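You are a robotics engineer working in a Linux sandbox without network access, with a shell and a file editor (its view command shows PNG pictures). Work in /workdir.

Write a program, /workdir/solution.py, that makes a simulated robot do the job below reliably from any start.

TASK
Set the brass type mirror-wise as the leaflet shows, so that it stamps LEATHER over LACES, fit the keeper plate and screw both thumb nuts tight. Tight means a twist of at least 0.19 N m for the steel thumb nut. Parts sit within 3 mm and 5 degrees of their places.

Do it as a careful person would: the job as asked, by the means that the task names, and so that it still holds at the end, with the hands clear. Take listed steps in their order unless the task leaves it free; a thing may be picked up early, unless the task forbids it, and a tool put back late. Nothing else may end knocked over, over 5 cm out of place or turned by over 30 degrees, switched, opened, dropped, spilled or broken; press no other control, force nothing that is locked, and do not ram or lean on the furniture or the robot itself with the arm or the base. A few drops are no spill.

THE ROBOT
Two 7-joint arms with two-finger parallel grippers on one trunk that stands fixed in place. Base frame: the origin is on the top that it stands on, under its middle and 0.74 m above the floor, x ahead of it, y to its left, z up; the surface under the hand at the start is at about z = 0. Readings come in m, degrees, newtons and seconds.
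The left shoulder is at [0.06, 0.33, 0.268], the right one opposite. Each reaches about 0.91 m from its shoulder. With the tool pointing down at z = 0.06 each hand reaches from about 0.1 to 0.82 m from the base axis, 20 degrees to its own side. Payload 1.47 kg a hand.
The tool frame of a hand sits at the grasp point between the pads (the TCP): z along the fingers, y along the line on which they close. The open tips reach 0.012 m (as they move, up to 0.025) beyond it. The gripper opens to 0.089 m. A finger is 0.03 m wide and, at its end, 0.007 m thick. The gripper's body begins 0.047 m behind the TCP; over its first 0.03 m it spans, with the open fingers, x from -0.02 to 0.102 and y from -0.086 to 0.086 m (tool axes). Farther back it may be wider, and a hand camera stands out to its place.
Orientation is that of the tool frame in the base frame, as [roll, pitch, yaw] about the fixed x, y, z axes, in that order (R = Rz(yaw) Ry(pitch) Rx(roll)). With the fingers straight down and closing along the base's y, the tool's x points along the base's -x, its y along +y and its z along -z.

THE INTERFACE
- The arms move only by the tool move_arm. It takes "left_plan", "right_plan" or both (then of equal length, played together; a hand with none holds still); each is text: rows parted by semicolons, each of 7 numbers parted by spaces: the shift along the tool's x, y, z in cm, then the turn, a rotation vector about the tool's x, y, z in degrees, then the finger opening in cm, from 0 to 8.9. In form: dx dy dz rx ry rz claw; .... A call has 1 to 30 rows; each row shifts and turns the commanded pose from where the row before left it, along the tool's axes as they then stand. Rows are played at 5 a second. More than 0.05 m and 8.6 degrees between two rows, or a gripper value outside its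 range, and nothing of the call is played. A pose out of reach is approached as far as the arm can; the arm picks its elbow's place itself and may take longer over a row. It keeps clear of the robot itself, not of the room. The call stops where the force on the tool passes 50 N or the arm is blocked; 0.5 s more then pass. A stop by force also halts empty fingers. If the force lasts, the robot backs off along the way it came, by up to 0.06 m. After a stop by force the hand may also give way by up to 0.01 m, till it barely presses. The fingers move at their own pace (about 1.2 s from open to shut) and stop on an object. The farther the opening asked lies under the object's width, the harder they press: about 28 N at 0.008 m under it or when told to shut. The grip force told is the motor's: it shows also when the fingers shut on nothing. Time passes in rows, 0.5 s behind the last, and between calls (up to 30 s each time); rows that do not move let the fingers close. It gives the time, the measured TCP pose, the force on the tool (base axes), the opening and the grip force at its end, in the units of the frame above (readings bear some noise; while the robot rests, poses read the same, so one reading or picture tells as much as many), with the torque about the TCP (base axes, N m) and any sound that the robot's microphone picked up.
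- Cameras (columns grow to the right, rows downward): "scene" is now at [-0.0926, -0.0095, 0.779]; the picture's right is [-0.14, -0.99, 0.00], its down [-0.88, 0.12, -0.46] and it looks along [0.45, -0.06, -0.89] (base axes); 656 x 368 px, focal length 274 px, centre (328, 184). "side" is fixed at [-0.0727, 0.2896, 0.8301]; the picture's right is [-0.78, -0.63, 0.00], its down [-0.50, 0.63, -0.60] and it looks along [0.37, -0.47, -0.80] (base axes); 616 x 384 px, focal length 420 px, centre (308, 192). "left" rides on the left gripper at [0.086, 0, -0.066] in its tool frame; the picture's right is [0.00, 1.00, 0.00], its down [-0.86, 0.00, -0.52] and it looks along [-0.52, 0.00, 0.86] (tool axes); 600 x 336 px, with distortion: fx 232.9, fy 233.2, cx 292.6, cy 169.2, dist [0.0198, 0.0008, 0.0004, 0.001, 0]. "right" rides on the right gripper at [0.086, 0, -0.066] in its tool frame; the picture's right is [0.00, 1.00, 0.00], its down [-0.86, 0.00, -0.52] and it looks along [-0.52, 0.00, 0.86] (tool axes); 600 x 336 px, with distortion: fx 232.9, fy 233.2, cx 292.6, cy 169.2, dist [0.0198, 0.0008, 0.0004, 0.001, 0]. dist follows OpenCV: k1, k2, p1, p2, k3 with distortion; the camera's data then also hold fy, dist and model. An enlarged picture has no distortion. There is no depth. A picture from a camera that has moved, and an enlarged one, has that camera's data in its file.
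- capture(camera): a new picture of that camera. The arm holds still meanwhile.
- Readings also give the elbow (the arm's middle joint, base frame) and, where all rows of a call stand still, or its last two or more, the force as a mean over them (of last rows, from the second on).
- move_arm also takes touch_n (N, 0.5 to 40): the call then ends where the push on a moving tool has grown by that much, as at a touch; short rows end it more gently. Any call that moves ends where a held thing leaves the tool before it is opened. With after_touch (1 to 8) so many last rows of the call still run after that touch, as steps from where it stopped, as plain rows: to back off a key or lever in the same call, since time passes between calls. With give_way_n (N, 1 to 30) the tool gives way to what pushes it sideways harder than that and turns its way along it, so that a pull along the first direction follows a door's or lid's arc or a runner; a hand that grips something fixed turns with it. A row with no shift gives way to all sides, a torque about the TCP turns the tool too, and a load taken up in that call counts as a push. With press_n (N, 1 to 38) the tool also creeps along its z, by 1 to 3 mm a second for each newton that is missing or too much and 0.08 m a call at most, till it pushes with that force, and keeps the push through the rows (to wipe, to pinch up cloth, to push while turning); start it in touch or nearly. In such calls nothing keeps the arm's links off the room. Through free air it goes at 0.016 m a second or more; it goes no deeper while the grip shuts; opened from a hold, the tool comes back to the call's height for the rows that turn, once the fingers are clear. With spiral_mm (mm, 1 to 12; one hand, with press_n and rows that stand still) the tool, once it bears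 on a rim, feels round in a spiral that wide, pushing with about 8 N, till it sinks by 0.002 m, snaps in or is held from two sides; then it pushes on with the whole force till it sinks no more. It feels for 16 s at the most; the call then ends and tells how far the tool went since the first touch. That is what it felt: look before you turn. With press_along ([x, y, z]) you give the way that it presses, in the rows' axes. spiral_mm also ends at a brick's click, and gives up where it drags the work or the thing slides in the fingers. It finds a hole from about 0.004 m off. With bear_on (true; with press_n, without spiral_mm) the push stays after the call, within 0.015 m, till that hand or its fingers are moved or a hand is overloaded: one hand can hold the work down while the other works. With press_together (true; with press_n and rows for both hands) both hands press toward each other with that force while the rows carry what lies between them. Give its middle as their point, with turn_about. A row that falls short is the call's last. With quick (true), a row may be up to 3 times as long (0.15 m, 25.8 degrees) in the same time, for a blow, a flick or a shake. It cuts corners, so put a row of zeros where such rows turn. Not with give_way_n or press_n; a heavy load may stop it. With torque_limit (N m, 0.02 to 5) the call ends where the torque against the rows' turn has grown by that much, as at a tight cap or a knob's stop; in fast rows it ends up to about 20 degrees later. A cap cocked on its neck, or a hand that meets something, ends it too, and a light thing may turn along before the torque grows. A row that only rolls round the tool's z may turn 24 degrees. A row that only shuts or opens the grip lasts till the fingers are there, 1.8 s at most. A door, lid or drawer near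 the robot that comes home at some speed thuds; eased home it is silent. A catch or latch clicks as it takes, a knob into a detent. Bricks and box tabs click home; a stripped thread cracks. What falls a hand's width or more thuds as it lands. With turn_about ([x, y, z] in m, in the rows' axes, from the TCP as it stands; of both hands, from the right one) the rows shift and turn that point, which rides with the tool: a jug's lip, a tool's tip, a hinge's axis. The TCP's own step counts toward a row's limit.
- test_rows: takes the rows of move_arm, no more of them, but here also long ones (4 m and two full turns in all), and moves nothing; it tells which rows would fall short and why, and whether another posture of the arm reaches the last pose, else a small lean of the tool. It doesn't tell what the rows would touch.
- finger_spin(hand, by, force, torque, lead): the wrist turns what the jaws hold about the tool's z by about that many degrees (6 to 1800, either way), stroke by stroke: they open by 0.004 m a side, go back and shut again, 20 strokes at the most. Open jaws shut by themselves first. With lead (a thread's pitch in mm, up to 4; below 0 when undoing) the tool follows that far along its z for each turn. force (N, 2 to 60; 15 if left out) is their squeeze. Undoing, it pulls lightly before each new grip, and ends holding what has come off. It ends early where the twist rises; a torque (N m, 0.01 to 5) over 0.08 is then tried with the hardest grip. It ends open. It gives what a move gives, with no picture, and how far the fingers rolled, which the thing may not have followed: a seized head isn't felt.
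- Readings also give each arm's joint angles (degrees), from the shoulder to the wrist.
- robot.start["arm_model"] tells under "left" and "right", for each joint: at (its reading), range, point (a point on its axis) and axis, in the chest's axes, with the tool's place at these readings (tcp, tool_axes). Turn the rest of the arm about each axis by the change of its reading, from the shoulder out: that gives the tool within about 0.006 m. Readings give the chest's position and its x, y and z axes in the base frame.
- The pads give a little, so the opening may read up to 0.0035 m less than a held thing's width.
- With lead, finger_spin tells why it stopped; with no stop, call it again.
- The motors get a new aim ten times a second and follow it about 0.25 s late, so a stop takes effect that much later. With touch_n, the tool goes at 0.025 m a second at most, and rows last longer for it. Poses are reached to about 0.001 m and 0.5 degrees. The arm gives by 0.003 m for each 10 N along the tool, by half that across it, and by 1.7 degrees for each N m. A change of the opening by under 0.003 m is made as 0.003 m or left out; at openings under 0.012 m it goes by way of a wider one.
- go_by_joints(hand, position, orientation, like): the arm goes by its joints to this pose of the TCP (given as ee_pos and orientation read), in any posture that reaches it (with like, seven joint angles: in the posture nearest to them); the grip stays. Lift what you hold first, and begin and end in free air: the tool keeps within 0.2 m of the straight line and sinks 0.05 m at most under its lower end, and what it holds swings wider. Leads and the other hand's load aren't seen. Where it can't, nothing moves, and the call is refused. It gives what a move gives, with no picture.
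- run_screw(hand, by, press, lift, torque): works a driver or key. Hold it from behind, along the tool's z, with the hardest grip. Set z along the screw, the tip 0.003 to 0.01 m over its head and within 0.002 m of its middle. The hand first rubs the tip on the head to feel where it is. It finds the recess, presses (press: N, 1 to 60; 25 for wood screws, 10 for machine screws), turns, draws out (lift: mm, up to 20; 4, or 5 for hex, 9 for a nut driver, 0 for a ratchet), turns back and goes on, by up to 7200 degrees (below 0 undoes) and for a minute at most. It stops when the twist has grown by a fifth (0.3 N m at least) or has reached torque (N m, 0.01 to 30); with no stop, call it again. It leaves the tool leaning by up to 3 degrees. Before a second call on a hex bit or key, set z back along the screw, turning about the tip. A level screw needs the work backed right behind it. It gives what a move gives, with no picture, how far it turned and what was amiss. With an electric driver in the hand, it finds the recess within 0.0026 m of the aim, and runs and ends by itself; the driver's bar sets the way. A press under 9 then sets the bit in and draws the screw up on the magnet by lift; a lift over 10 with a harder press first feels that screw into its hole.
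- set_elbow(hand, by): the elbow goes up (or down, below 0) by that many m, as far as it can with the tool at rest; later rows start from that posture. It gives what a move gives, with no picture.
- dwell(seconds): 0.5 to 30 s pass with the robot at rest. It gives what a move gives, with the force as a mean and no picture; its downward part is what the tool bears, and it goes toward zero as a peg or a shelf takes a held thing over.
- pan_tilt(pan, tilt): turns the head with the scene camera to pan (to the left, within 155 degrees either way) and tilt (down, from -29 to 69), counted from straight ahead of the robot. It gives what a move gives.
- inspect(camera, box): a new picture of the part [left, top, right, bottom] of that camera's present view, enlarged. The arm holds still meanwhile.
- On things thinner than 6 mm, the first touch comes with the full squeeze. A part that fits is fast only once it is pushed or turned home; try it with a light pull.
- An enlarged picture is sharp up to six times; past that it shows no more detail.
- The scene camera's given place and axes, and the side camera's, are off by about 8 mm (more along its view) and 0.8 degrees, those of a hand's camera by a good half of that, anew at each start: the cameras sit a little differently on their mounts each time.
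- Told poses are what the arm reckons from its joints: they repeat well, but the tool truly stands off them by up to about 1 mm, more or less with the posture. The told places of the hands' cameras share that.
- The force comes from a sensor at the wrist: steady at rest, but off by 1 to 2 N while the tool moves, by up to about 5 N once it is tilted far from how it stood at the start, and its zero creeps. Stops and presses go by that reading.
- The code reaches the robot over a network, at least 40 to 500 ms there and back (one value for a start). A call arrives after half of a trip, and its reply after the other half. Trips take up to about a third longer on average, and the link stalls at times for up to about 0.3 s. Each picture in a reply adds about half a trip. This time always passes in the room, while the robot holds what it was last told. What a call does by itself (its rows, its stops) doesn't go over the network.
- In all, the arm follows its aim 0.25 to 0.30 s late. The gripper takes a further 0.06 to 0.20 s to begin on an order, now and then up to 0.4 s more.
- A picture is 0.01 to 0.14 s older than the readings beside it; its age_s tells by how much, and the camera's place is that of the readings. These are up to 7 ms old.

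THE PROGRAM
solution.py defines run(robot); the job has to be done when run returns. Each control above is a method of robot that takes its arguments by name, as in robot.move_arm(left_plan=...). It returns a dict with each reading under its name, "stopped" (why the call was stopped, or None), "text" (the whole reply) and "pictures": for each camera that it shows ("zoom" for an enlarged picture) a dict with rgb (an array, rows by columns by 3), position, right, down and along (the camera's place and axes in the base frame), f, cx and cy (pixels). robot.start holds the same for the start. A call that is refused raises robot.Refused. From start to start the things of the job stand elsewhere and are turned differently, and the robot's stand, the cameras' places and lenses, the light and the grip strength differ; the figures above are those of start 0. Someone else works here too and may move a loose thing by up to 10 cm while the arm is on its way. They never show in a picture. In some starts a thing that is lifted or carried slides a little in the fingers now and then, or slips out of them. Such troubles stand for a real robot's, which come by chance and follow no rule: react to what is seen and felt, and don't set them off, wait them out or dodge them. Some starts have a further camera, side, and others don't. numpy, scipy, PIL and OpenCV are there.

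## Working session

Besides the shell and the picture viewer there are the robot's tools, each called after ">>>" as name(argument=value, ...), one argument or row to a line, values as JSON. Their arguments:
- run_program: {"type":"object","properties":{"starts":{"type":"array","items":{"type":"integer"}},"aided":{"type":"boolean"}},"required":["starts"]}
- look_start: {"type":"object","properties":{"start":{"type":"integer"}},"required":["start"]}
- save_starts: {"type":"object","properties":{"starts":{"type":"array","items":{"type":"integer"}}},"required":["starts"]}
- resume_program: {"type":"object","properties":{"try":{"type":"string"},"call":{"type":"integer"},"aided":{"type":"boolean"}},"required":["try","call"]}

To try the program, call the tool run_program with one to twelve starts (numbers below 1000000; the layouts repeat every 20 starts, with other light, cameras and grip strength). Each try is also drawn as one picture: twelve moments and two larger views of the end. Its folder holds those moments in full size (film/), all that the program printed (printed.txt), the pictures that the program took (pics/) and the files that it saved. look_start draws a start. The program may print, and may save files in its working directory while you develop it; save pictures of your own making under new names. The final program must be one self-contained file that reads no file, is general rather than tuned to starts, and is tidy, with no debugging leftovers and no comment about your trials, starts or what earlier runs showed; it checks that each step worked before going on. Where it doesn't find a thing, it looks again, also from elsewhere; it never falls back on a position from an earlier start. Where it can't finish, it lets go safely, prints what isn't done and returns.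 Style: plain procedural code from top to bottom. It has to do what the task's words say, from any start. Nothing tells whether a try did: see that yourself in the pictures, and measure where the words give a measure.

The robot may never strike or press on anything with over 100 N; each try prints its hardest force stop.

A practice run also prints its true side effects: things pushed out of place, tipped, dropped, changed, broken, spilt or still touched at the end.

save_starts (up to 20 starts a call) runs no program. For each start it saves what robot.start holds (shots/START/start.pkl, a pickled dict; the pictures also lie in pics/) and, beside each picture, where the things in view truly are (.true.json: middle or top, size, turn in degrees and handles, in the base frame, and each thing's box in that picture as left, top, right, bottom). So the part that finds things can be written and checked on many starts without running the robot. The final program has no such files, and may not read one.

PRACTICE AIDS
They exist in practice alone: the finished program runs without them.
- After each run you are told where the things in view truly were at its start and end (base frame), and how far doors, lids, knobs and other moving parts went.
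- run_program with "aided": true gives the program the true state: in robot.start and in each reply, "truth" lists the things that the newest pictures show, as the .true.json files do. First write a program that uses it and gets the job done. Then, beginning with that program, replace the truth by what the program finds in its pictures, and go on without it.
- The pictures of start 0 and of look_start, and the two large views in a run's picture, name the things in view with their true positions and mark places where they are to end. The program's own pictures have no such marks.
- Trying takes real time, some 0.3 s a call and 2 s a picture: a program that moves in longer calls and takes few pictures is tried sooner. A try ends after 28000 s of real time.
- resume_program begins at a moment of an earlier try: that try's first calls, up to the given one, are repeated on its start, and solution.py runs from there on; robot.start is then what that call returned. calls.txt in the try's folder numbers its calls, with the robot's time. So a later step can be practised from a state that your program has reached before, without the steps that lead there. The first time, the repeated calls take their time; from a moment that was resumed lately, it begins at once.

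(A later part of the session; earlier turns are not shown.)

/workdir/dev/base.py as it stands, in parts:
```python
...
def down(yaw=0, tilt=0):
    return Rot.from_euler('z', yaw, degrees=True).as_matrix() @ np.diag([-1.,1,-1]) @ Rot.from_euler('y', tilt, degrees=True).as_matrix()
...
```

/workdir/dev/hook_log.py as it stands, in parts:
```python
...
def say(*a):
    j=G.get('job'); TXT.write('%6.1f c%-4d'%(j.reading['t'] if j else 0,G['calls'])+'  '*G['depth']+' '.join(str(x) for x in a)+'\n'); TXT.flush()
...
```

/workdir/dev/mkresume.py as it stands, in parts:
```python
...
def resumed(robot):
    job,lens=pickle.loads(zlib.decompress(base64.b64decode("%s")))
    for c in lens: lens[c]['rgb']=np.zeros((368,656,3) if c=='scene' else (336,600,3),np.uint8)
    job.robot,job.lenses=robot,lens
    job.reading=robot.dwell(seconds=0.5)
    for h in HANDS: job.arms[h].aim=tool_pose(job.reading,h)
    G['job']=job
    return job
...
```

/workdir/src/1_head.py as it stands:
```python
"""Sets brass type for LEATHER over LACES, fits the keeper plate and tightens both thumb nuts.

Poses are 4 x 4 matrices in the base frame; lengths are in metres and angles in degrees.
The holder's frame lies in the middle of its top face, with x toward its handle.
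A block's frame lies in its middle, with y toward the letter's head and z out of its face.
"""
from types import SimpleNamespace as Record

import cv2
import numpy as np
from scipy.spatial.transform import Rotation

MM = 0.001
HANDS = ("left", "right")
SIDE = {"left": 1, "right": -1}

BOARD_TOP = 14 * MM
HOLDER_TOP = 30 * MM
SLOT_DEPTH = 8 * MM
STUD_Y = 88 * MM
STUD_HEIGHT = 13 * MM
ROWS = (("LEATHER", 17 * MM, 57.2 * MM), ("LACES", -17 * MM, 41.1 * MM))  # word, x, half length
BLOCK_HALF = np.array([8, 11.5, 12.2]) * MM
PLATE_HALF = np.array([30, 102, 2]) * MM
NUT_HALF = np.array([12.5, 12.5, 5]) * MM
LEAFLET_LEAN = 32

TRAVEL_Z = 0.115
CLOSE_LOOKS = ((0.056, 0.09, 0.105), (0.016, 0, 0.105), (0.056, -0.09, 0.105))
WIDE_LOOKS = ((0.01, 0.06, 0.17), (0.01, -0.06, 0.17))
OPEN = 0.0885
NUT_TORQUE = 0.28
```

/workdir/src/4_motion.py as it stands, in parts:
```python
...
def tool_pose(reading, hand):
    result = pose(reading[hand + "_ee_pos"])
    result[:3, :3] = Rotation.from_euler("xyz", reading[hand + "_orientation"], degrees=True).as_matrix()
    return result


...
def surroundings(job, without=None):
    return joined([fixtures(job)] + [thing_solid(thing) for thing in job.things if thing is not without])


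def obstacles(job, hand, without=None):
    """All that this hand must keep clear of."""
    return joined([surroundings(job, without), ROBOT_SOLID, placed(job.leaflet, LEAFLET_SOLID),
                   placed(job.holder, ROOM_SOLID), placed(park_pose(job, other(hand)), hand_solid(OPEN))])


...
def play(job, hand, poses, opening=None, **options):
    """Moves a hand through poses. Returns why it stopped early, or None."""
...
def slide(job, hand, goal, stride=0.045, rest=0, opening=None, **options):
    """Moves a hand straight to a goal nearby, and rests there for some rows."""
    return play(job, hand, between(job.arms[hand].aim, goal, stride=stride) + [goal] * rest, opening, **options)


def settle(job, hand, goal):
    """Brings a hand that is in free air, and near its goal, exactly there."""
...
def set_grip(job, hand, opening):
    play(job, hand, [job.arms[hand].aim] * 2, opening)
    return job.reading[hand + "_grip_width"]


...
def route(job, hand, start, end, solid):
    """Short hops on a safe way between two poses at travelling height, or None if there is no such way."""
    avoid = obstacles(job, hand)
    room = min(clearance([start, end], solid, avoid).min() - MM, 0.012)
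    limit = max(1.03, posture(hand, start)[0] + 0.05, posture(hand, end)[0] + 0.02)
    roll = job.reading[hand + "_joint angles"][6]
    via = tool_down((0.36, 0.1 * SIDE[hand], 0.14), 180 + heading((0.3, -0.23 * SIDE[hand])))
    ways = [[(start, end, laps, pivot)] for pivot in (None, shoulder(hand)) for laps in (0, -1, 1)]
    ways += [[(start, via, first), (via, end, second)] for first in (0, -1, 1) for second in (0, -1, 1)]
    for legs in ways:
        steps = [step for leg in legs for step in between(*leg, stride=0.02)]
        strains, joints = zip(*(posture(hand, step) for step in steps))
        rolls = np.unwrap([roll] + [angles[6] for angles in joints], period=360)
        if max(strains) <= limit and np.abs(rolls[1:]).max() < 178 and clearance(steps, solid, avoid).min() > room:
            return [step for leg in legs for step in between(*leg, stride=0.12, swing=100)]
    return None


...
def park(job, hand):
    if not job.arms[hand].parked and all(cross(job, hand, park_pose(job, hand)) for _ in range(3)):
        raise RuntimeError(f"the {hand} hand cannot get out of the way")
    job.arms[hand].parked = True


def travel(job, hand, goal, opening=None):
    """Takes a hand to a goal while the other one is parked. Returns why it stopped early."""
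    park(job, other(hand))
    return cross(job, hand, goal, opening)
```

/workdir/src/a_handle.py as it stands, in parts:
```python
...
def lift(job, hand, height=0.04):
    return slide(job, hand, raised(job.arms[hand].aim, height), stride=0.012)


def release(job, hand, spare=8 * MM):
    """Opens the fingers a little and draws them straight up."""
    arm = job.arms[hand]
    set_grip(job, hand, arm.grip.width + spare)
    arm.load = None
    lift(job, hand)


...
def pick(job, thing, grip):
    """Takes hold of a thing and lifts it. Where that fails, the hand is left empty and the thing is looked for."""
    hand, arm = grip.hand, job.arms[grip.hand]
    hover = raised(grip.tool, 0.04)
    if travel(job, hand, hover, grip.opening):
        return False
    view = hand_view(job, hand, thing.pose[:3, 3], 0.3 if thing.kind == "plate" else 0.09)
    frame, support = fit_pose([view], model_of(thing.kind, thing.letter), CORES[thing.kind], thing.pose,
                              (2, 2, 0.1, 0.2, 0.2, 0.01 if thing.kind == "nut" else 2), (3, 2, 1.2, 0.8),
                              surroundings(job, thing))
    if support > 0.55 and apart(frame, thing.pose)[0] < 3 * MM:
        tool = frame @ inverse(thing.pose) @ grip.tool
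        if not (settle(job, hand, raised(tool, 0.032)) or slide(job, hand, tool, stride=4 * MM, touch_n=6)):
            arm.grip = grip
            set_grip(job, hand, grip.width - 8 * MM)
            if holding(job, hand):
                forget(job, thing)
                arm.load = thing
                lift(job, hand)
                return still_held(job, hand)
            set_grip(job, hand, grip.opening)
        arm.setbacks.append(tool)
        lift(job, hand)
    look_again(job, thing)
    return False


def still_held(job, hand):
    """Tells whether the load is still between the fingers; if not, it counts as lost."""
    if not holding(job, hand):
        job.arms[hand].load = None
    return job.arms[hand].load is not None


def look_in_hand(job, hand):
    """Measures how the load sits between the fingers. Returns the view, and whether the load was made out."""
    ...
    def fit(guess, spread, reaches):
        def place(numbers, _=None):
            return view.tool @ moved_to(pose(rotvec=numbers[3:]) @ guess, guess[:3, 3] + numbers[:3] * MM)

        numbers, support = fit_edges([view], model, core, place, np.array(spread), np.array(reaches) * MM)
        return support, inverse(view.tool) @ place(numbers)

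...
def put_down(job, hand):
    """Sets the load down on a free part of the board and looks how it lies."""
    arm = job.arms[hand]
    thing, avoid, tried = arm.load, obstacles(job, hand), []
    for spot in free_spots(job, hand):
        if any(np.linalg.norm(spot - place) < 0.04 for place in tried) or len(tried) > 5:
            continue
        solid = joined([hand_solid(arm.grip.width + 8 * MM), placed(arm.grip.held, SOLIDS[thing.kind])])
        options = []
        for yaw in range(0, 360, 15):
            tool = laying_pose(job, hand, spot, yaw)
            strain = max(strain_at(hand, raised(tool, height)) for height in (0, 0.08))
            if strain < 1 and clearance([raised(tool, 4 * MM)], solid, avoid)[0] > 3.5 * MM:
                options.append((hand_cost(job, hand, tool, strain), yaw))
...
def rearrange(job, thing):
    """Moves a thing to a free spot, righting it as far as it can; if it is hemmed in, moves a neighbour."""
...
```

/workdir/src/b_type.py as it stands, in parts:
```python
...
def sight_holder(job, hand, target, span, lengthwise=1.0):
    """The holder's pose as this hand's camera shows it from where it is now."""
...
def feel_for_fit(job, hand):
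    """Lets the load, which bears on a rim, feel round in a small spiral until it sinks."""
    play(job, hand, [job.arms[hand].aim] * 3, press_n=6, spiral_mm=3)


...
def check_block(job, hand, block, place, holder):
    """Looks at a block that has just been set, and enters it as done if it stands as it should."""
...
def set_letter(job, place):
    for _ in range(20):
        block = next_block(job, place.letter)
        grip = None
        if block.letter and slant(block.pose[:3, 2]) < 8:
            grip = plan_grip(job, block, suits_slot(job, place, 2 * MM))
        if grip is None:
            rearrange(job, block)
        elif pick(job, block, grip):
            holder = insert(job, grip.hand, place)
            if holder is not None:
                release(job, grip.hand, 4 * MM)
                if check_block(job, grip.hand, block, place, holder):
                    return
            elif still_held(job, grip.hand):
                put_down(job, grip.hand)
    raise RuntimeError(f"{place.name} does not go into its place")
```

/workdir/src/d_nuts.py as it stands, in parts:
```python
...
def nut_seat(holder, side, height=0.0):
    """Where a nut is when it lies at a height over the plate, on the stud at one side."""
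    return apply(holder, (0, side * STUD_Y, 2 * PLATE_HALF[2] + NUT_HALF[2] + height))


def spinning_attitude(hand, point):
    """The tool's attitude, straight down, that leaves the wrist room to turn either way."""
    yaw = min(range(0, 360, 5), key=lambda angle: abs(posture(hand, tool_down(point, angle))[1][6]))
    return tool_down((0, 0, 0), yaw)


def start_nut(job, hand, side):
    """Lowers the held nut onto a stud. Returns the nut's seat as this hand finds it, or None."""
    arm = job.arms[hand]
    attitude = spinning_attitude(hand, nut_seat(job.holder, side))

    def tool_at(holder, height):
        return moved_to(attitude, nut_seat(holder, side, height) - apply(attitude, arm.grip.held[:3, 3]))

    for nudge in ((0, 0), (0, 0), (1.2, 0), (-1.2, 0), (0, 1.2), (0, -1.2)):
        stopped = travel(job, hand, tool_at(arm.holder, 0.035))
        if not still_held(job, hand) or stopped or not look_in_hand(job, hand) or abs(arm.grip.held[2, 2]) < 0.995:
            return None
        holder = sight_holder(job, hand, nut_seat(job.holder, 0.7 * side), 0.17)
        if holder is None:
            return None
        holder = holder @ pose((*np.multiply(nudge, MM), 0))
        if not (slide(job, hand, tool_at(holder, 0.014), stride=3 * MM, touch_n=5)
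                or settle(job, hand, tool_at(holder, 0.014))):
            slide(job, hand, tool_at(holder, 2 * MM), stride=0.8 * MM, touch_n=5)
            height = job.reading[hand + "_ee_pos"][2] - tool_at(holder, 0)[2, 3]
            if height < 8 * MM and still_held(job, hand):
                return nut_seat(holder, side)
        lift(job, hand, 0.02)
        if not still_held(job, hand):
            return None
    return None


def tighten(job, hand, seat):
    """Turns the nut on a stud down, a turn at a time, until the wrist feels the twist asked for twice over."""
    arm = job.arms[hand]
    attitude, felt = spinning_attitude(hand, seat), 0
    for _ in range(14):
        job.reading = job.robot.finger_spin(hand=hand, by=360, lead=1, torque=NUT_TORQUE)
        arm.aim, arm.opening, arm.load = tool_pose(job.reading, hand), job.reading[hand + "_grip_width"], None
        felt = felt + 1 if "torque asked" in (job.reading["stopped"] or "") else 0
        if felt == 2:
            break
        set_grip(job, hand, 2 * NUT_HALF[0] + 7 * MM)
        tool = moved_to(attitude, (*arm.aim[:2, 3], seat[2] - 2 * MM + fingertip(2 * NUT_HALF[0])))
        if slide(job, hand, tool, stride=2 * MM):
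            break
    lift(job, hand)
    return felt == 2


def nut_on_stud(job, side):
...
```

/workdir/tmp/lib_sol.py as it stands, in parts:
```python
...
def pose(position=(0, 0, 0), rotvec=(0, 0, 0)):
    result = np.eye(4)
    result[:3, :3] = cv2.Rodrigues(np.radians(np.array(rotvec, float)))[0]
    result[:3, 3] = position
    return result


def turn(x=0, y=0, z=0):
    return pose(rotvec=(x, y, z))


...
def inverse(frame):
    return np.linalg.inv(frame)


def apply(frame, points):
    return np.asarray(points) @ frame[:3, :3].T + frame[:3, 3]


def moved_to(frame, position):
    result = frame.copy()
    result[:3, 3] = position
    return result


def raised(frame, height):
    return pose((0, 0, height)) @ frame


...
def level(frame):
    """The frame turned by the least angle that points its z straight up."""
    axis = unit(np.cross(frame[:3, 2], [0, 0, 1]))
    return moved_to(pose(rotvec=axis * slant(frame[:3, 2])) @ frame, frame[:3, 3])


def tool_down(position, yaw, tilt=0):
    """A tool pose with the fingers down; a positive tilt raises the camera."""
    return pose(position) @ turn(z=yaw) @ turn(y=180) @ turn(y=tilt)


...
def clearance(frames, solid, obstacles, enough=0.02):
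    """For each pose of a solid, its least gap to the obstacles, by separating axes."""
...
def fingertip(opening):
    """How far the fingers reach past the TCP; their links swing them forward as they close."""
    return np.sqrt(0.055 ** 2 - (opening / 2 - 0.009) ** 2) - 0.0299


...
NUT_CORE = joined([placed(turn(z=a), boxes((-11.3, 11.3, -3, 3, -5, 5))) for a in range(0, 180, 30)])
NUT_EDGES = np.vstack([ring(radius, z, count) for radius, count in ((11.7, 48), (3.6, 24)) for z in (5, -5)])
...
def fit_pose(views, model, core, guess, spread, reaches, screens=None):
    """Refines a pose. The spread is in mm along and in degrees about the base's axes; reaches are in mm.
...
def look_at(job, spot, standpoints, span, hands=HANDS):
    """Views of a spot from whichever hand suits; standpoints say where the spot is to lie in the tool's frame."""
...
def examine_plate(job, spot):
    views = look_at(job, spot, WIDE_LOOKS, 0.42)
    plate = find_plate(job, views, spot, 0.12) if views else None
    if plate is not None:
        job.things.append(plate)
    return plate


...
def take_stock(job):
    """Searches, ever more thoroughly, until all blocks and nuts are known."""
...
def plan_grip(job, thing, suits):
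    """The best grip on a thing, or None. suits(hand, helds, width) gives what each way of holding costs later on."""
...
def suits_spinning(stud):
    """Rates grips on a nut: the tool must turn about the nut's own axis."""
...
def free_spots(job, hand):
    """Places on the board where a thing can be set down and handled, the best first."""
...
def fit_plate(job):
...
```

>>> run_program(
  starts=[4],
  aided=true,
)

```text
start 4: the program ran to its end; ended at 1322 s after 881 calls; force stops 0; side effects: none; picture: runs/017_start4/film.png
truly, at the start (base frame, m): type holder middle [0.389, 0.065, 0.029], turned -90.0 degrees; letter l block middle [0.39, -0.095, 0.026], turned -90.0 degrees; letter e block middle [0.442, 0.258, 0.026], turned -112.0 degrees; letter a block middle [0.489, -0.212, 0.026], turned -110.0 degrees; letter t block middle [0.316, 0.281, 0.026], turned -85.0 degrees; letter h block middle [0.514, 0.051, 0.008], turned -16.0 degrees; letter e block middle [0.433, 0.213, 0.026], turned 102.0 degrees; letter r block middle [0.45, -0.15, 0.026], turned -90.0 degrees; letter l block middle [0.292, 0.387, 0.008], turned 98.0 degrees; letter a block middle [0.511, -0.033, 0.012], turned 122.0 degrees; letter c block middle [0.492, 0.264, 0.026], turned -15.0 degrees; letter e block middle [0.307, -0.213, 0.026], turned 50.0 degrees; letter s block middle [0.536, 0.196, 0.011], turned -103.0 degrees; blue keeper plate middle [0.25, 0.065, 0.024], turned -90.0 degrees; steel thumb nut middle [0.26, 0.3, 0.019], turned 157.0 degrees; steel thumb nut middle [0.219, -0.1, 0.019], turned -57.0 degrees
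truly, at the end (base frame, m): type holder middle [0.388, 0.065, 0.029], turned -90.0 degrees; letter l block middle [0.366, 0.017, 0.034], turned -90.0 degrees; letter e block middle [0.366, 0.097, 0.034], turned -90.0 degrees; letter a block middle [0.332, 0.049, 0.034], turned -90.0 degrees; letter t block middle [0.366, 0.065, 0.034], turned -90.0 degrees; letter h block middle [0.366, 0.081, 0.034], turned -90.0 degrees; letter e block middle [0.366, 0.033, 0.034], turned -90.0 degrees; letter r block middle [0.366, 0.114, 0.034], turned -90.0 degrees; letter l block middle [0.332, 0.033, 0.034], turned -90.0 degrees; letter a block middle [0.366, 0.049, 0.034], turned -90.0 degrees; letter c block middle [0.332, 0.065, 0.034], turned -90.0 degrees; letter e block middle [0.332, 0.081, 0.034], turned -91.0 degrees; letter s block middle [0.332, 0.097, 0.034], turned -90.0 degrees; blue keeper plate middle [0.349, 0.066, 0.032], turned -90.0 degrees; steel thumb nut middle [0.26, 0.3, 0.019], turned 157.0 degrees; steel thumb nut middle [0.348, -0.023, 0.044], turned -28.0 degrees
olution.py", line 1659, in fit_nut
    take_stock(job)
    ~~~~~~~~~~^^^^^
  File "solution.py", line 1098, in take_stock
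    for view in overviews(job, by_hand) if lacking(job) else ():
                ^^^^^^^^^^^^^^^^^^^^^^^^^^^^^^^^^^^^^^^^^^^^^^^
  File "solution.py", line 1074, in overviews
    park(job, hand)
    ~~~~^^^^^^^^^^^
  File "solution.py", line 460, in park
    raise RuntimeError(f"the {hand} hand cannot get out of the way")
RuntimeError: the left hand cannot get out of the way
```

```bash
cd /workdir; grep -E "TRUE|spiral" runs/017*/log.txt | cut -c1-170 | head -30; echo; sed -n '/lower_plate/,$p' runs/017*/log.txt | cut -c1-330 | head -60
```

```text
 382.7 c266   in hand True shift [ 1.2  1.  -0.4] rot [-0.  -0.9  0.1] sup 0.83 TRUE-EST [-0.2 -0.7 -0.2]
 382.7 c267   = sight_holder [-0.1 -0.  -0. ] [ 0.  0. -0.] sup 1.00 TRUE-EST [ 0.1 -0.6 -1. ]
 423.1 c292   in hand True shift [0.4 1.2 0. ] rot [ 0.   0.  -0.1] sup 0.83 TRUE-EST [-0.3 -0.2  0.2]
 423.1 c293   = sight_holder [0.2 0.  0. ] [ 0.  0. -0.] sup 0.99 TRUE-EST [-0.2 -0.6 -1. ]
 466.2 c320   in hand True shift [-0.2  1.1  0. ] rot [ 0.  -0.2  0. ] sup 0.84 TRUE-EST [ 0.1 -0.  -0.6]
 466.2 c321   = sight_holder [0.2 0.  0. ] [-0.   0.  -0.1] sup 0.97 TRUE-EST [-0.2 -0.6 -1. ]
 506.3 c348   in hand True shift [-0.5  1.2  0. ] rot [0.  0.1 0.1] sup 0.85 TRUE-EST [-0.4  0.   0.3]
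 506.3 c349   = sight_holder [0. 0. 0.] [ 0.   0.  -0.1] sup 0.97 TRUE-EST [-0.  -0.5 -1. ]
 551.1 c377       in hand True shift [0.4 1.  0. ] rot [0.  0.2 0.2] sup 0.92 TRUE-EST [ 0.2 -0.9 -0. ]
 600.2 c409       in hand True shift [0.6 0.2 0. ] rot [ 0.   0.4 -0. ] sup 0.71 TRUE-EST [ 1.6 -0.7 -0.5]
 651.1 c440       in hand True shift [0.8 0.  0. ] rot [ 0.1  0.5 -0.2] sup 0.77 TRUE-EST [ 1.7 -1.1 -0.9]
 694.5 c469   in hand True shift [0.2 1.2 1.6] rot [ 0.1  0.3 -0.1] sup 0.53 TRUE-EST [-0.7  0.2 -0.2]
 694.5 c470   = sight_holder [0.2 0.  0. ] [ 0.   0.  -0.1] sup 1.00 TRUE-EST [-0.2 -0.5 -1. ]
 734.2 c497   in hand True shift [0.9 1.2 0.1] rot [ 0.   0.2 -0. ] sup 0.82 TRUE-EST [-0.3 -0.9 -0.3]
 734.2 c498   = sight_holder [-0.2  0.   0. ] [ 0.   0.  -0.1] sup 1.00 TRUE-EST [ 0.2 -0.6 -1. ]
 777.9 c527   in hand True shift [0.8 1.1 0.1] rot [-0. -0.  0.] sup 0.78 TRUE-EST [ 0.1 -0.6 -1.1]
 777.9 c528   = sight_holder [-0.2  0.   0. ] [ 0.   0.  -0.1] sup 1.00 TRUE-EST [ 0.2 -0.5 -1. ]
 818.6 c555   in hand True shift [-0.3  1.2  0.9] rot [ 0.   0.5 -0.1] sup 0.77 TRUE-EST [0.1 0.1 0.1]
 818.6 c556   = sight_holder [0.1 0.  0. ] [ 0. -0.  0.] sup 0.99 TRUE-EST [-0.1 -0.6 -1. ]
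 874.3 c592   in hand True shift [ 0.9 -0.2  0. ] rot [ 0.  -0.6 -0. ] sup 0.89 TRUE-EST [ 1.2 -1.   0. ]
 874.3 c593   = sight_holder [ 0.1 -0.   0. ] [ 0.  -0.   0.1] sup 0.97 TRUE-EST [ 0.8 -1.2 -1.1]
 924.2 c626   in hand True shift [ 0.8  1.1 -0. ] rot [ 0.  -0.5 -0. ] sup 0.89 TRUE-EST [-0.2 -1.3  0.2]
 924.2 c627   = sight_holder [0. 0. 0.] [-0. -0.  0.] sup 1.00 TRUE-EST [-0.  -0.6 -1. ]
 969.8 c656   in hand True shift [0.6 1.1 0.1] rot [-0.   0.4 -0.1] sup 0.79 TRUE-EST [ 0.1 -0.9 -1.1]
 969.8 c657   = sight_holder [0.3 0.  0. ] [ 0. -0.  0.] sup 0.97 TRUE-EST [-0.3 -0.6 -1. ]
1025.4 c693       in hand True shift [-0.5 -0.   0. ] rot [-0.  -0.4 -0. ] sup 0.52 TRUE-EST [ 2.8 -1.5  0.4]
1086.7 c731       in hand True shift [ 0.4  0.3 -0. ] rot [-0.1  0.1  0.2] sup 0.83 TRUE-EST [ 1.6 -1.2  0.2]
1131.1 c760   in hand True shift [0.9 1.1 0. ] rot [ 0.1 -0.8  0. ] sup 0.91 TRUE-EST [ 0.5 -0.8 -0.7]
1131.1 c761   = sight_holder [-0.3  0.   0. ] [ 0. -0.  0.] sup 0.99 TRUE-EST [ 0.3 -0.6 -1. ]
1166.2 c785   in hand True shift [1.5 0.8 0. ] rot [ 0. -0. -0.] sup 0.49 TRUE-EST [-0.6 -1.2  0.4]

1162.3 c781 lower_plate left
1166.2 c785   in hand True shift [1.5 0.8 0. ] rot [ 0. -0. -0.] sup 0.49 TRUE-EST [-0.6 -1.2  0.4]
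1166.2 c786   = sight_holder [-0.4  0.1  0. ] [-0. -0.  0.] sup 0.91 TRUE-EST [ 0.4 -0.7 -1. ]
1178.2 c791     move left {'touch_n': 7} err [ 0.6 -0.   2.2] F [-0.4  0.6  1.1] w59.9 TOUCH
1178.2 c791 = lower_plate True
1188.0 c800 = examine_plate plate None [349.7  65.7  31.8] tilt0 yaw0.1 s0.93
1188.0 c800 pick nut None [218.3 -99.1  19. ] tilt0 yaw6.1 s0.92 | left w25 open34 tilt0 cost1.5 held [ 0.  0. 22.]
1211.3 c811 = pick True w23.3
1211.3 c811 start_nut -1
1216.0 c816   in hand True shift [1.6 1.  0. ] rot [ 0.   0.3 -0. ] sup 0.84 TRUE-EST [-0.5 -0.1 -0.2]
1216.0 c817   = sight_holder [-0.2  0.3  0. ] [ 0. -0.  0.] sup 0.93 TRUE-EST [ 0.2 -0.9 -1. ]
1225.2 c822     move left {'touch_n': 5} err [0.7 0.4 6.8] F [-0.3  0.5  1.1] w23.3 TOUCH
1229.7 c827   in hand True shift [0.  0.1 0. ] rot [ 0.   0.1 -0. ] sup 0.80 TRUE-EST [ 0.1 -0.4 -0.5]
1229.7 c828   = sight_holder [-0.1  0.2  0. ] [ 0. -0. -0.] sup 0.92 TRUE-EST [ 0.1 -0.8 -1. ]
1239.3 c833     move left {'touch_n': 5} err [0.4 0.3 6.9] F [-0.1  0.4  1.3] w23.3 TOUCH
1243.8 c838   in hand True shift [-0. -0.  0.] rot [ 0.  0. -0.] sup 0.80 TRUE-EST [-0.3 -0.7 -0.5]
1243.8 c839   = sight_holder [-0.3  0.3  0. ] [ 0. -0. -0.] sup 0.93 TRUE-EST [ 0.2 -0.9 -1. ]
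1253.4 c844     move left {'touch_n': 5} err [-0.  -0.3  6.8] F [-0.2  0.3  1.1] w23.3 TOUCH
1257.9 c849   in hand True shift [0. 0. 0.] rot [ 0.  0. -0.] sup 0.79 TRUE-EST [-0.3  0.2 -0.3]
1257.9 c850   = sight_holder [-0.1  0.2  0. ] [ 0. -0.  0.] sup 0.93 TRUE-EST [ 0.1 -0.8 -1. ]
1267.5 c855     move left {'touch_n': 5} err [ 0.6 -0.2  6.9] F [-0.1  0.6  1.3] w23.3 TOUCH
1272.2 c860   in hand True shift [-0. -0.  0.] rot [ 0. -0. -0.] sup 0.79 TRUE-EST [-0.5 -0.5 -0.2]
1272.2 c861   = sight_holder [-0.1  0.3  0. ] [ 0. -0.  0.] sup 0.93 TRUE-EST [ 0.1 -0.9 -1. ]
1282.1 c866     move left {'touch_n': 5} err [-0.2  0.   6.8] F [-0.1  0.5  1.2] w23.3 TOUCH
1286.6 c871   in hand True shift [-0. -0.  0.] rot [ 0. -0. -0.] sup 0.79 TRUE-EST [-0.2 -0.2 -0.2]
1286.6 c872   = sight_holder [-0.1  0.3  0. ] [ 0. -0.  0.] sup 0.93 TRUE-EST [ 0.1 -0.9 -1. ]
1296.4 c877     move left {'touch_n': 5} err [-0.1 -0.8  3.9] F [ 0.1 -0.1  1.4] w23.3 TOUCH
1296.4 c877 = start_nut [ 0.3 -0.   0. ]
1296.4 c877 tighten left
1296.4 c878   spin {'hand': 'left', 'by': 360, 'lead': 1, 'torque': 0.28} z 66.7 [348.1 -21.9] j7 -159.7 None {'fingers rolled': 360.0, 'strokes': 3} strokes: 3
1319.8 c880     move left {} err [0.1 0.2 3.6] F [-0.2  0.4  0.9] w32.6 out of reach
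1321.4 c881 = tighten False
1321.4 c881 = cross no safe way
1321.4 c881 = cross no safe way
1321.4 c881 = cross no safe way
1321.4 c881 = cross no safe way
1321.4 c881 = cross no safe way
1321.4 c881 = cross no safe way
1321.4 c881 = cross no safe way
1321.4 c881 = cross no safe way
1321.4 c881 = cross no safe way
1321.4 c881 = cross no safe way
1321.4 c881 = cross no safe way
1321.4 c881 = cross no safe way
1321.4 c881 overviews False
1321.4 c881 = cross no safe way
1321.4 c881 = cross no safe way
1321.4 c881 = cross no safe way
1321.4 c881 Traceback (most recent call last):
  File "solution.py", line 1784, in run
    try: _run(Counter(robot))
         ~~~~^^^^^^^^^^^^^^^^
  File "solution.py", line 1690, in run
    fit_nut(job, side)
    ~~~~~~~^^^^^^^^^^^
  File "solution.py", line 1659, in fit_nut
    take_stock(job)
    ~~~~~~~~~~^^^^^
  File "solution.py", line 1098, in take_stock
    for view in overviews(job, by_hand) if lacking(job) else ():
```

```bash
cd /workdir && tail -14 runs/017*/joints.txt | cut -c1-420; tail -8 runs/017*/calls.txt | cut -c1-300; grep -E "spin|touch| h " runs/012*/log.txt | cut -c1-700 | head -20
```

```text
1279 c865 l j [ 47  11   4 132  -1  38   1] el [131 250 546] tcp [350 -19  76] yaw 130 tilt 0 st 0.71 roll 0 
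1282 c866 l j [ 47  12   4 132  -1  37   1] el [133 248 545] tcp [350 -19  70] yaw 130 tilt 0 st 0.72 roll 0 
1283 c867 l j [ 46   9   4 131  -1  40   1] el [124 257 549] tcp [349 -18  90] yaw 130 tilt 0 st 0.68 roll 0 
1284 c868 l j [ 46   6   4 130  -1  44   1] el [115 267 554] tcp [349 -19 115] yaw 130 tilt 0 st 0.64 roll 0 
1285 c869 HOP l j [ 46   6   4 130  -1  44   1] like [ 50   6   0 129   0  44   0] None
1287 c870 l j [ 46   9   4 130  -1  41   1] el [123 258 550] tcp [350 -21  96] yaw 130 tilt 0 st 0.67 roll 0 
1290 c873 l j [ 46  11   4 131  -1  38   2] el [132 249 545] tcp [350 -21  75] yaw 130 tilt 0 st 0.71 roll 0 
1291 c874 l j [ 46  11   4 131  -1  38   2] el [132 249 545] tcp [350 -21  76] yaw 130 tilt 0 st 0.71 roll 0 
1292 c875 l j [ 46  11   4 131  -1  38   2] el [132 249 545] tcp [350 -21  76] yaw 130 tilt 0 st 0.71 roll 0 
1293 c876 l j [ 46  11   4 131  -1  38   2] el [132 249 545] tcp [350 -21  74] yaw 130 tilt 0 st 0.71 roll 0 
1296 c877 l j [ 46  12   4 131  -2  36   2] el [136 245 543] tcp [350 -22  67] yaw 130 tilt 0 st 0.72 roll 1 
1317 c879 l j [  -4   22   55  130  -28   41 -160] el [199 297 529] tcp [348 -22  67] yaw -50 tilt 0 st 0.72 roll -180 
1320 c880 l j [ -23   94   99  124  -89  100 -175] el [349 398 254] tcp [348 -22  66] yaw -96 tilt 0 st 0.72 roll 135 left hand out of reach, approached as far as the arm can: row 8 (row 8: joint 7 at its end (1 is at the shoulder); short by 0.0 m and 7.0 degrees)
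1321 c881 l j [ -22   92  104  122  -84  103 -175] el [351 393 272] tcp [348 -22 105] yaw -96 tilt 0 st 0.65 roll 135 
874 1291.0 s move_arm
875 1292.2 s move_arm
876 1293.4 s move_arm
877 1296.4 s move_arm
878 1316.2 s finger_spin
879 1317.4 s move_arm
880 1319.8 s move_arm
881 1321.4 s move_arm
  92.5 c39      move right {'touch_n': 6} err [0.4 0.3 0.5] F [0.2 0.2 0. ] w68.8 
 109.7 c49      move right {'touch_n': 7} err [-0.3  0.4  3.2] F [-0.4 -0.7  0.5] w59.9 stopped in row 20 (right hand): the force on the tool changed by as much as was asked; the
 163.9 c74      move left {'touch_n': 6} err [-0.6 -0.2 -0.4] F [-0.5  0.2  0.5] w33.7 
 179.8 c84    move left {'touch_n': 5} err [-0.7 -0.1  2.2] F [ 0.4 -1.1 -2.1] w23.3 stopped in row 14 (left hand): the force on the tool changed by as much as was asked; the 
 179.8 c84  touch height 4.2
 221.0 c86  spin t: 221.0 | left_ee_pos: [0.3501, -0.0219, 0.0702] | left_orientation: [-180.0, 0.3, 129.2] | left_contact_force: [-0.5, -0.1, 0.6] | left_mean force: [-0.37, 0.01, 0.48] | left_ft_torque: [0.01, -0.06, 0.0] | left_grip_width: 0.0352 | left_finger_force: 0.1 | left_joint angles: [-8.8, 23.6, 59.8, 129.8, -31.2, 41.9, -157.8] | left_elbow: [0.2071, 0.3069, 0.5259] | right_ee_pos: [0.3601, -0.4533, 0.1994] | right_orientation: [179.9, 0.0, -0.1] | right_contact_force: [0.1, -0.3, 0.1] | right_mean force: [0.33, -0.11, 0.02] | right_ft_torque: [0.05, 0.02, 0.0] | right_grip_width: 0.0881 | right_finger_force: 0.2 | right_joint ang
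 221.0 c86  h 7.5 dxy [-0.1 -0.5] F [-0.5 -0.1  0.6] w 0.0352 j7 -157.8 None
 259.0 c88  spin t: 259.0
 259.0 c88  h 10.0 dxy [ 0.4 -0. ] F [-0.5  0.   0.6] w 0.0 j7 -109.0 the grip shut on nothing
 292.8 c103     move right {'touch_n': 6} err [-0.6 -0.4  0.1] F [0.5 0.  0.6] w33.7 
 308.4 c113   move right {'touch_n': 5} err [0.  0.2 4.4] F [0.7 0.  0.6] w23.3 stopped in row 11 (right hand): the force on the tool changed by as much as was asked; the
 308.4 c113 touch height 6.4
 349.4 c115 spin t: 349.4 | left_ee_pos: [0.3598, 0.5866, 0.2002] | left_orientation: [-179.7, 0.2, 0.0] | left_contact_force: [-0.3, -0.4, 0.5] | left_mean force: [-0.48, -0.27, 0.61] | left_ft_torque: [0.05, -0.05, 0.0] | left_grip_width: 0.0881 | left_finger_force: 0.0 | left_joint angles: [-56.9, -13.0, 15.8, 134.9, 3.7, 57.6, -43.5] | left_elbow: [0.063, 0.308, 0.5649] | right_ee_pos: [0.3494, 0.154, 0.0661] | right_orientation: [179.0, -0.2, -120.5] | right_contact_force: [0.3, -0.4, 0.3] | right_mean force: [0.16, -0.48, 0.2] | right_ft_torque: [0.07, 0.04, 0.01] | right_grip_width: 0.0352 | right_finger_force: 0.1 | right_joint angles:
 349.4 c115 h 5.1 dxy [1.1 1. ] F [ 0.3 -0.4  0.3] w 0.0352 j7 169.6 None
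 398.8 c117 spin t: 398.8
 398.8 c117 h 2.9 dxy [1.2 1.3] F [ 0.5 -0.1  0.3] w 0.0352 j7 169.8 None
 448.6 c119 spin t: 448.6
 448.6 c119 h 1.4 dxy [1.1 1.3] F [ 0.3 -0.4  0.3] w 0.0352 j7 170.4 None
 469.0 c121 spin t: 469.0
 469.0 c121 h 1.1 dxy [1.5 1.3] F [0.5 0.  0.2] w 0.0352 j7 24.2 the twist at the wrist rose to the torque asked for
```

```bash
cd /workdir && python3 - <<'E'
s=open('src/d_nuts.py').read()
a=s.index('def start_nut(')
s=s[:a]+'''def start_nut(job, hand, side):
    """Lowers the held nut over the end of a stud. Tells whether it got there."""
    arm = job.arms[hand]
    attitude = spinning_attitude(hand, nut_seat(job.holder, side))

    def tool_at(height):
        return moved_to(attitude, nut_seat(holder, side, height) - apply(attitude, arm.grip.held[:3, 3]))

    def on_stud():
        offset = (tool_pose(job.reading, hand) - tool_at(0))[:3, 3]
        return offset[2] < 7.8 * MM and np.hypot(*offset[:2]) < 3.5 * MM

    for _ in range(3):
        holder = arm.holder
        stopped = travel(job, hand, tool_at(0.035))
        if not still_held(job, hand) or stopped or not look_in_hand(job, hand) or abs(arm.grip.held[2, 2]) < 0.995:
            return False
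        holder = sight_holder(job, hand, nut_seat(job.holder, 0.7 * side), 0.17)
        if holder is None:
            return False
        if not (slide(job, hand, tool_at(0.014), stride=3 * MM, touch_n=5) or settle(job, hand, tool_at(0.014))):
            touched = slide(job, hand, tool_at(0), stride=0.8 * MM, touch_n=5)
            if touched and not on_stud() and still_held(job, hand):
                feel_for_fit(job, hand)
            if touched and on_stud() and still_held(job, hand):
                return True
        lift(job, hand, 0.02)
        if not still_held(job, hand):
            return False
    return False


def spinning_pose(tool, seat):
    """The tool set upright, at the height where its pads reach a nut anywhere on the stud."""
    upright = level(tool @ turn(y=180)) @ turn(y=180)
    return moved_to(upright, (*tool[:2, 3], seat[2] - 1.5 * MM + fingertip(2 * NUT_HALF[0])))


def tighten(job, hand, seat):
    """Turns the nut between the fingers down, a turn at a time, until the wrist twice feels the twist asked for."""
    arm, felt = job.arms[hand], 0
    for _ in range(13):
        job.reading = job.robot.finger_spin(hand=hand, by=360, lead=1, torque=NUT_TORQUE)
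        arm.aim, arm.opening, arm.load = tool_pose(job.reading, hand), SPINNING_OPENING, None
        stopped = job.reading["stopped"] or ""
        felt = felt + 1 if "torque asked" in stopped else 0
        set_grip(job, hand, SPINNING_OPENING)
        if felt == 2 or "nothing" in stopped or slide(job, hand, spinning_pose(arm.aim, seat), stride=MM, touch_n=6):
            break
    lift(job, hand, 0.05)
    unwind = np.linspace(0, SIDE[hand] * job.reading[hand + "_joint angles"][6], 11)
    play(job, hand, [arm.aim @ turn(z=angle) for angle in unwind])
    return felt == 2


def nut_on_stud(job, side):
    """How high a nut on this stud stands over the plate, or None if there is none."""
    views = look_at(job, nut_seat(job.holder, side), CLOSE_LOOKS, 0.12)
    fits = [fit_pose(views, NUT_EDGES, NUT_CORE, pose(nut_seat(job.holder, side, height * MM)),
                     (1.5, 1.5, 1.5, 2, 2, 0.01), (2.5, 2, 1.2, 0.8), surroundings(job)) for height in (0, 3, 6, 9)]
    frame, support = max(fits, key=lambda fit: fit[1])
    offset = frame[:3, 3] - nut_seat(job.holder, side)
    return offset[2] if support > 0.6 and np.hypot(*offset[:2]) < 3 * MM else None


def screw_down(job, hand, side):
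    """Screws the started nut down, and looks whether it is down. Tells whether it is tight on the plate."""
    seat = nut_seat(job.holder, side)
    for _ in range(3):
        tight = tighten(job, hand, seat)
        height = nut_on_stud(job, side)
        if height is None or height > 7.8 * MM or (tight and height < 1.5 * MM):
            return height is not None and height < 1.5 * MM
        tool = spinning_pose(moved_to(spinning_attitude(hand, seat), seat), seat)
        if (travel(job, hand, raised(tool, 0.03), SPINNING_OPENING) or settle(job, hand, raised(tool, 0.025))
                or slide(job, hand, tool, stride=2 * MM, touch_n=6)):
            break
    return False


def fit_nut(job, side):
    seat = nut_seat(job.holder, side)
    for _ in range(12):
        take_stock(job)
        loose = [thing for thing in job.things if thing.kind == "nut" and not thing.done]
        if not loose:
            break
        nut = min(loose, key=lambda thing: -side * thing.pose[1, 3])
        grip = plan_grip(job, nut, suits_spinning(seat))
        if grip is None:
            rearrange(job, nut)
        elif pick(job, nut, grip):
            if not start_nut(job, grip.hand, side):
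                put_down(job, grip.hand)
            elif screw_down(job, grip.hand, side):
                nut.done, nut.pose = True, pose(seat)
                job.things.append(nut)
                return
    raise RuntimeError("a thumb nut is not tight")


'''
open('src/d_nuts.py','w').write(s)
s=open('src/1_head.py').read()
s=s.replace("OPEN = 0.0885\n","OPEN = 0.0885\nSPINNING_OPENING = 0.033\n")
open('src/1_head.py','w').write(s)
s=open('src/a_handle.py').read()
s=s.replace('''            arm.grip = grip
            set_grip(job, hand, grip.width - 8 * MM)
''','''            arm.grip = grip
            set_grip(job, hand, grip.width - 8 * MM)
            grip.held = pose(apply(inverse(tool_pose(job.reading, hand)), tool[:3, 3]) * [1, 0, 1]) @ grip.held
''')
s=s.replace('''    """Sets the load down on a free part of the board and looks how it lies."""
    arm = job.arms[hand]
    thing, avoid, tried = arm.load, obstacles(job, hand), []
    for spot in free_spots(job, hand):
''','''    """Sets the load, if it is still there, down on a free part of the board and looks how it lies."""
    arm = job.arms[hand]
    thing, avoid, tried = arm.load, obstacles(job, hand), []
    for spot in free_spots(job, hand):
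        if not still_held(job, hand):
            return None
''')
s=s.replace('''            lift(job, hand)
        if not still_held(job, hand):
            return None
    raise''','''            lift(job, hand)
    raise''')
open('src/a_handle.py','w').write(s)
s=open('src/b_type.py').read()
s=s.replace('''            if holder is not None:
                release(job, grip.hand, 4 * MM)
                if check_block(job, grip.hand, block, place, holder):
                    return
            elif still_held(job, grip.hand):
                put_down(job, grip.hand)
''','''            if holder is None:
                put_down(job, grip.hand)
            else:
                release(job, grip.hand, 4 * MM)
                if check_block(job, grip.hand, block, place, holder):
                    return
''')
open('src/b_type.py','w').write(s)
s=open('src/4_motion.py').read()
s=s.replace('''        if max(strains) <= limit and np.abs(rolls[1:]).max() < 178 and clearance(steps, solid, avoid).min() > room:
''','''        wound_up = np.abs(rolls[1:]).max() > max(178, abs(rolls[1]))
        if max(strains) <= limit and not wound_up and clearance(steps, solid, avoid).min() > room:
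''')
open('src/4_motion.py','w').write(s)
E
cat > tmp/body.py <<'E'
def run(robot):
    job=resumed(robot)
    p=examine_plate(job,job.holder[:3,3]) if not any(t.kind=='plate' for t in job.things) else None
    fit_plate(job)
    for side in (-1,1): fit_nut(job,side)
    # push test
    hand='left'
    t=tool_down(apply(job.holder,(0.07,0.06,0.017)),180)
    travel(job,hand,raised(t,0.04),0.0); slide(job,hand,t,stride=0.004,touch_n=5)
    slide(job,hand,pose(-job.holder[:3,0]*0.035)@t,stride=0.001,touch_n=15); say('PUSH',apply(inverse(job.holder),job.reading['left_ee_pos'])*1000)
    slide(job,hand,t); lift(job,hand)
    for hand in HANDS: park(job,hand)
E
python3 dev/mkresume.py runs/017_start4 800 tmp/body.py; sed -n 795,803p runs/017*/calls.txt
```

```text
snapshot look 800
795 1183.6 s go_by_joints
796 1184.9 s move_arm
797 1185.2 s inspect
798 1186.7 s go_by_joints
799 1188.0 s move_arm
800 1188.3 s inspect
801 1195.7 s move_arm
802 1197.7 s go_by_joints
803 1199.0 s go_by_joints
```

>>> resume_program(
  try="017_start4",
  call=800,
  aided=true,
)

```text
start 4: the program ran to its end; ended at 1784 s after 157 calls; force stops 0; side effects: none; picture: runs/018_start4/film.png
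truly, at the start (base frame, m): type holder middle [0.389, 0.065, 0.029], turned -90.0 degrees; letter l block middle [0.39, -0.095, 0.026], turned -90.0 degrees; letter e block middle [0.442, 0.258, 0.026], turned -112.0 degrees; letter a block middle [0.489, -0.212, 0.026], turned -110.0 degrees; letter t block middle [0.316, 0.281, 0.026], turned -85.0 degrees; letter h block middle [0.514, 0.051, 0.008], turned -16.0 degrees; letter e block middle [0.433, 0.213, 0.026], turned 102.0 degrees; letter r block middle [0.45, -0.15, 0.026], turned -90.0 degrees; letter l block middle [0.292, 0.387, 0.008], turned 98.0 degrees; letter a block middle [0.511, -0.033, 0.012], turned 122.0 degrees; letter c block middle [0.492, 0.264, 0.026], turned -15.0 degrees; letter e block middle [0.307, -0.213, 0.026], turned 50.0 degrees; letter s block middle [0.536, 0.196, 0.011], turned -103.0 degrees; blue keeper plate middle [0.25, 0.065, 0.024], turned -90.0 degrees; steel thumb nut middle [0.26, 0.3, 0.019], turned 157.0 degrees; steel thumb nut middle [0.219, -0.1, 0.019], turned -57.0 degrees
truly, at the end (base frame, m): type holder middle [0.378, 0.067, 0.029], turned -86.0 degrees; letter l block middle [0.36, 0.017, 0.034], turned -86.0 degrees; letter e block middle [0.355, 0.097, 0.034], turned -86.0 degrees; letter a block middle [0.324, 0.047, 0.034], turned -86.0 degrees; letter t block middle [0.357, 0.065, 0.034], turned -86.0 degrees; letter h block middle [0.356, 0.081, 0.034], turned -86.0 degrees; letter e block middle [0.359, 0.033, 0.034], turned -86.0 degrees; letter r block middle [0.353, 0.113, 0.034], turned -86.0 degrees; letter l block middle [0.325, 0.031, 0.034], turned -86.0 degrees; letter a block middle [0.358, 0.049, 0.034], turned -86.0 degrees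; letter c block middle [0.323, 0.063, 0.034], turned -86.0 degrees; letter e block middle [0.322, 0.078, 0.034], turned -86.0 degrees; letter s block middle [0.321, 0.094, 0.034], turned -86.0 degrees; blue keeper plate middle [0.34, 0.065, 0.032], turned -86.0 degrees; steel thumb nut middle [0.334, 0.152, 0.039], turned -159.0 degrees; steel thumb nut middle [0.345, -0.024, 0.039], turned -45.0 degrees
```

```bash
cd /workdir; cut -c1-290 runs/018*/log.txt | sed "s/{'hand': //; s/'by': 360, 'lead': 1, 'torque': 0.28}//; s/strokes: .*//"
```

```text
1197.0 c8   = examine_plate plate None [349.8  65.3  32.2] tilt0 yaw0.1 s0.94
1197.0 c8   pick nut None [218.3 -99.1  19. ] tilt0 yaw6.1 s0.92 | left w25 open34 tilt0 cost1.5 held [ 0.  0. 22.]
1220.2 c20  = pick True w23.3
1220.2 c20  start_nut -1
1226.5 c25    in hand True shift [1.3 1.  0. ] rot [ 0.   0.4 -0. ] sup 0.85 TRUE-EST [-0.4 -0.2 -0.7]
1226.5 c26    = sight_holder [-0.   0.3  0. ] [-0.  0. -0.] sup 0.94 TRUE-EST [ 0.  -0.9 -1. ]
1236.2 c31      move left {'touch_n': 5} err [0.  0.3 8.8] F [-0.2  0.7  1.3] w23.3 TOUCH
1242.7 c32      move left {'press_n': 6, 'spiral_mm': 3} err [-0.4 -1.4 -3.1] F [ 0.  -0.5  1.4] w23.3 stopped in row 3 (left hand): it sank and bears again, or is held from two sides; the commanded pose is now th
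1242.7 c32  = start_nut True
1242.7 c32  tighten left
1242.7 c33    spin 'left',  z 66.1 [348.6 -21.7] j7 -159.6 None {'fingers rolled': 360.0, 'strokes': 3} 
1265.3 c36    spin 'left',  z 62.2 [348.8 -22. ] j7 -159.2 None {'fingers rolled': 360.0, 'strokes': 3} 
1295.0 c39    spin 'left',  z 61.4 [348.7 -22.2] j7 -159.1 None {'fingers rolled': 360.0, 'strokes': 3} 
1325.5 c42    spin 'left',  z 61.4 [348.5 -21.7] j7 -159.4 None {'fingers rolled': 360.0, 'strokes': 3} 
1356.0 c45    spin 'left',  z 62.0 [348.8 -22.4] j7 -159.3 None {'fingers rolled': 360.0, 'strokes': 3} 
1386.2 c48    spin 'left',  z 62.4 [349.  -22.8] j7 -158.8 None {'fingers rolled': 360.0, 'strokes': 3} 
1416.4 c51    spin 'left',  z 61.8 [349.1 -22.7] j7 -13.8 the twist at the wrist rose to the torque asked for {'fingers rolled': 11.0, 'strokes': 2} stopped: the twist at the wrist rose to the torque asked for
1439.4 c54    spin 'left',  z 62.8 [348.7 -22.6] j7 -14.4 the twist at the wrist rose to the torque asked for {'fingers rolled': 1.0, 'strokes': 2} stopped: the twist at the wrist rose to the torque asked for
1457.0 c57  = tighten True
1468.3 c66  = nut_on_stud -0.00020001273048006474
1468.3 c66  pick nut None [259.6 299.8  19. ] tilt0 yaw4.2 s0.89 | right w25 open34 tilt0 cost2.3 held [ 0.  0. 22.]
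1502.0 c88  = pick True w23.3
1502.0 c88  start_nut 1
1507.9 c93    in hand True shift [ 1.3 -0.3  0. ] rot [0. 0. 0.] sup 0.86 TRUE-EST [ 1.  -1.2  0.3]
1507.9 c94    = sight_holder [-1.1  0.5  0. ] [-0.   0.  -0.4] sup 1.00 TRUE-EST [ 0.9 -1.3 -1.1]
1517.6 c99      move right {'touch_n': 5} err [0.6 0.7 6.2] F [ 0.  -0.4  1. ] w23.3 TOUCH
1517.6 c99  = start_nut True
1517.6 c99  tighten right
1517.6 c100   spin 'right',  z 66.8 [349.1 154.7] j7 168.9 None {'fingers rolled': 360.0, 'strokes': 3} 
1539.6 c103   spin 'right',  z 61.6 [349.  154.4] j7 170.1 None {'fingers rolled': 360.0, 'strokes': 3} 
1569.3 c106   spin 'right',  z 61.6 [349.3 154.4] j7 169.8 None {'fingers rolled': 360.0, 'strokes': 3} 
1599.2 c109   spin 'right',  z 61.4 [349.4 154.5] j7 170.1 None {'fingers rolled': 360.0, 'strokes': 3} 
1628.7 c112   spin 'right',  z 61.2 [349.1 154.1] j7 169.8 None {'fingers rolled': 360.0, 'strokes': 3} 
1658.9 c115   spin 'right',  z 61.3 [349.  154.3] j7 170.1 None {'fingers rolled': 360.0, 'strokes': 3} 
1689.0 c118   spin 'right',  z 62.2 [349.6 154.6] j7 22.8 the twist at the wrist rose to the torque asked for {'fingers rolled': 11.0, 'strokes': 2} stopped: the twist at the wrist rose to the torque asked for
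1711.5 c121   spin 'right',  z 61.9 [349.3 154.5] j7 26.4 the twist at the wrist rose to the torque asked for {'fingers rolled': 1.0, 'strokes': 2} stopped: the twist at the wrist rose to the torque asked for
1729.5 c124 = tighten True
1738.5 c133 = nut_on_stud 2.7548530871689125e-05
1772.2 c149   move left {'touch_n': 15} err [ 4.9 -0.7  3.3] F [8.3 2.1 4. ] w0.0 
1772.2 c149 PUSH [39.9 59.3 20.3]
1783.9 c157 end cpu 8 elbow -0.46
```

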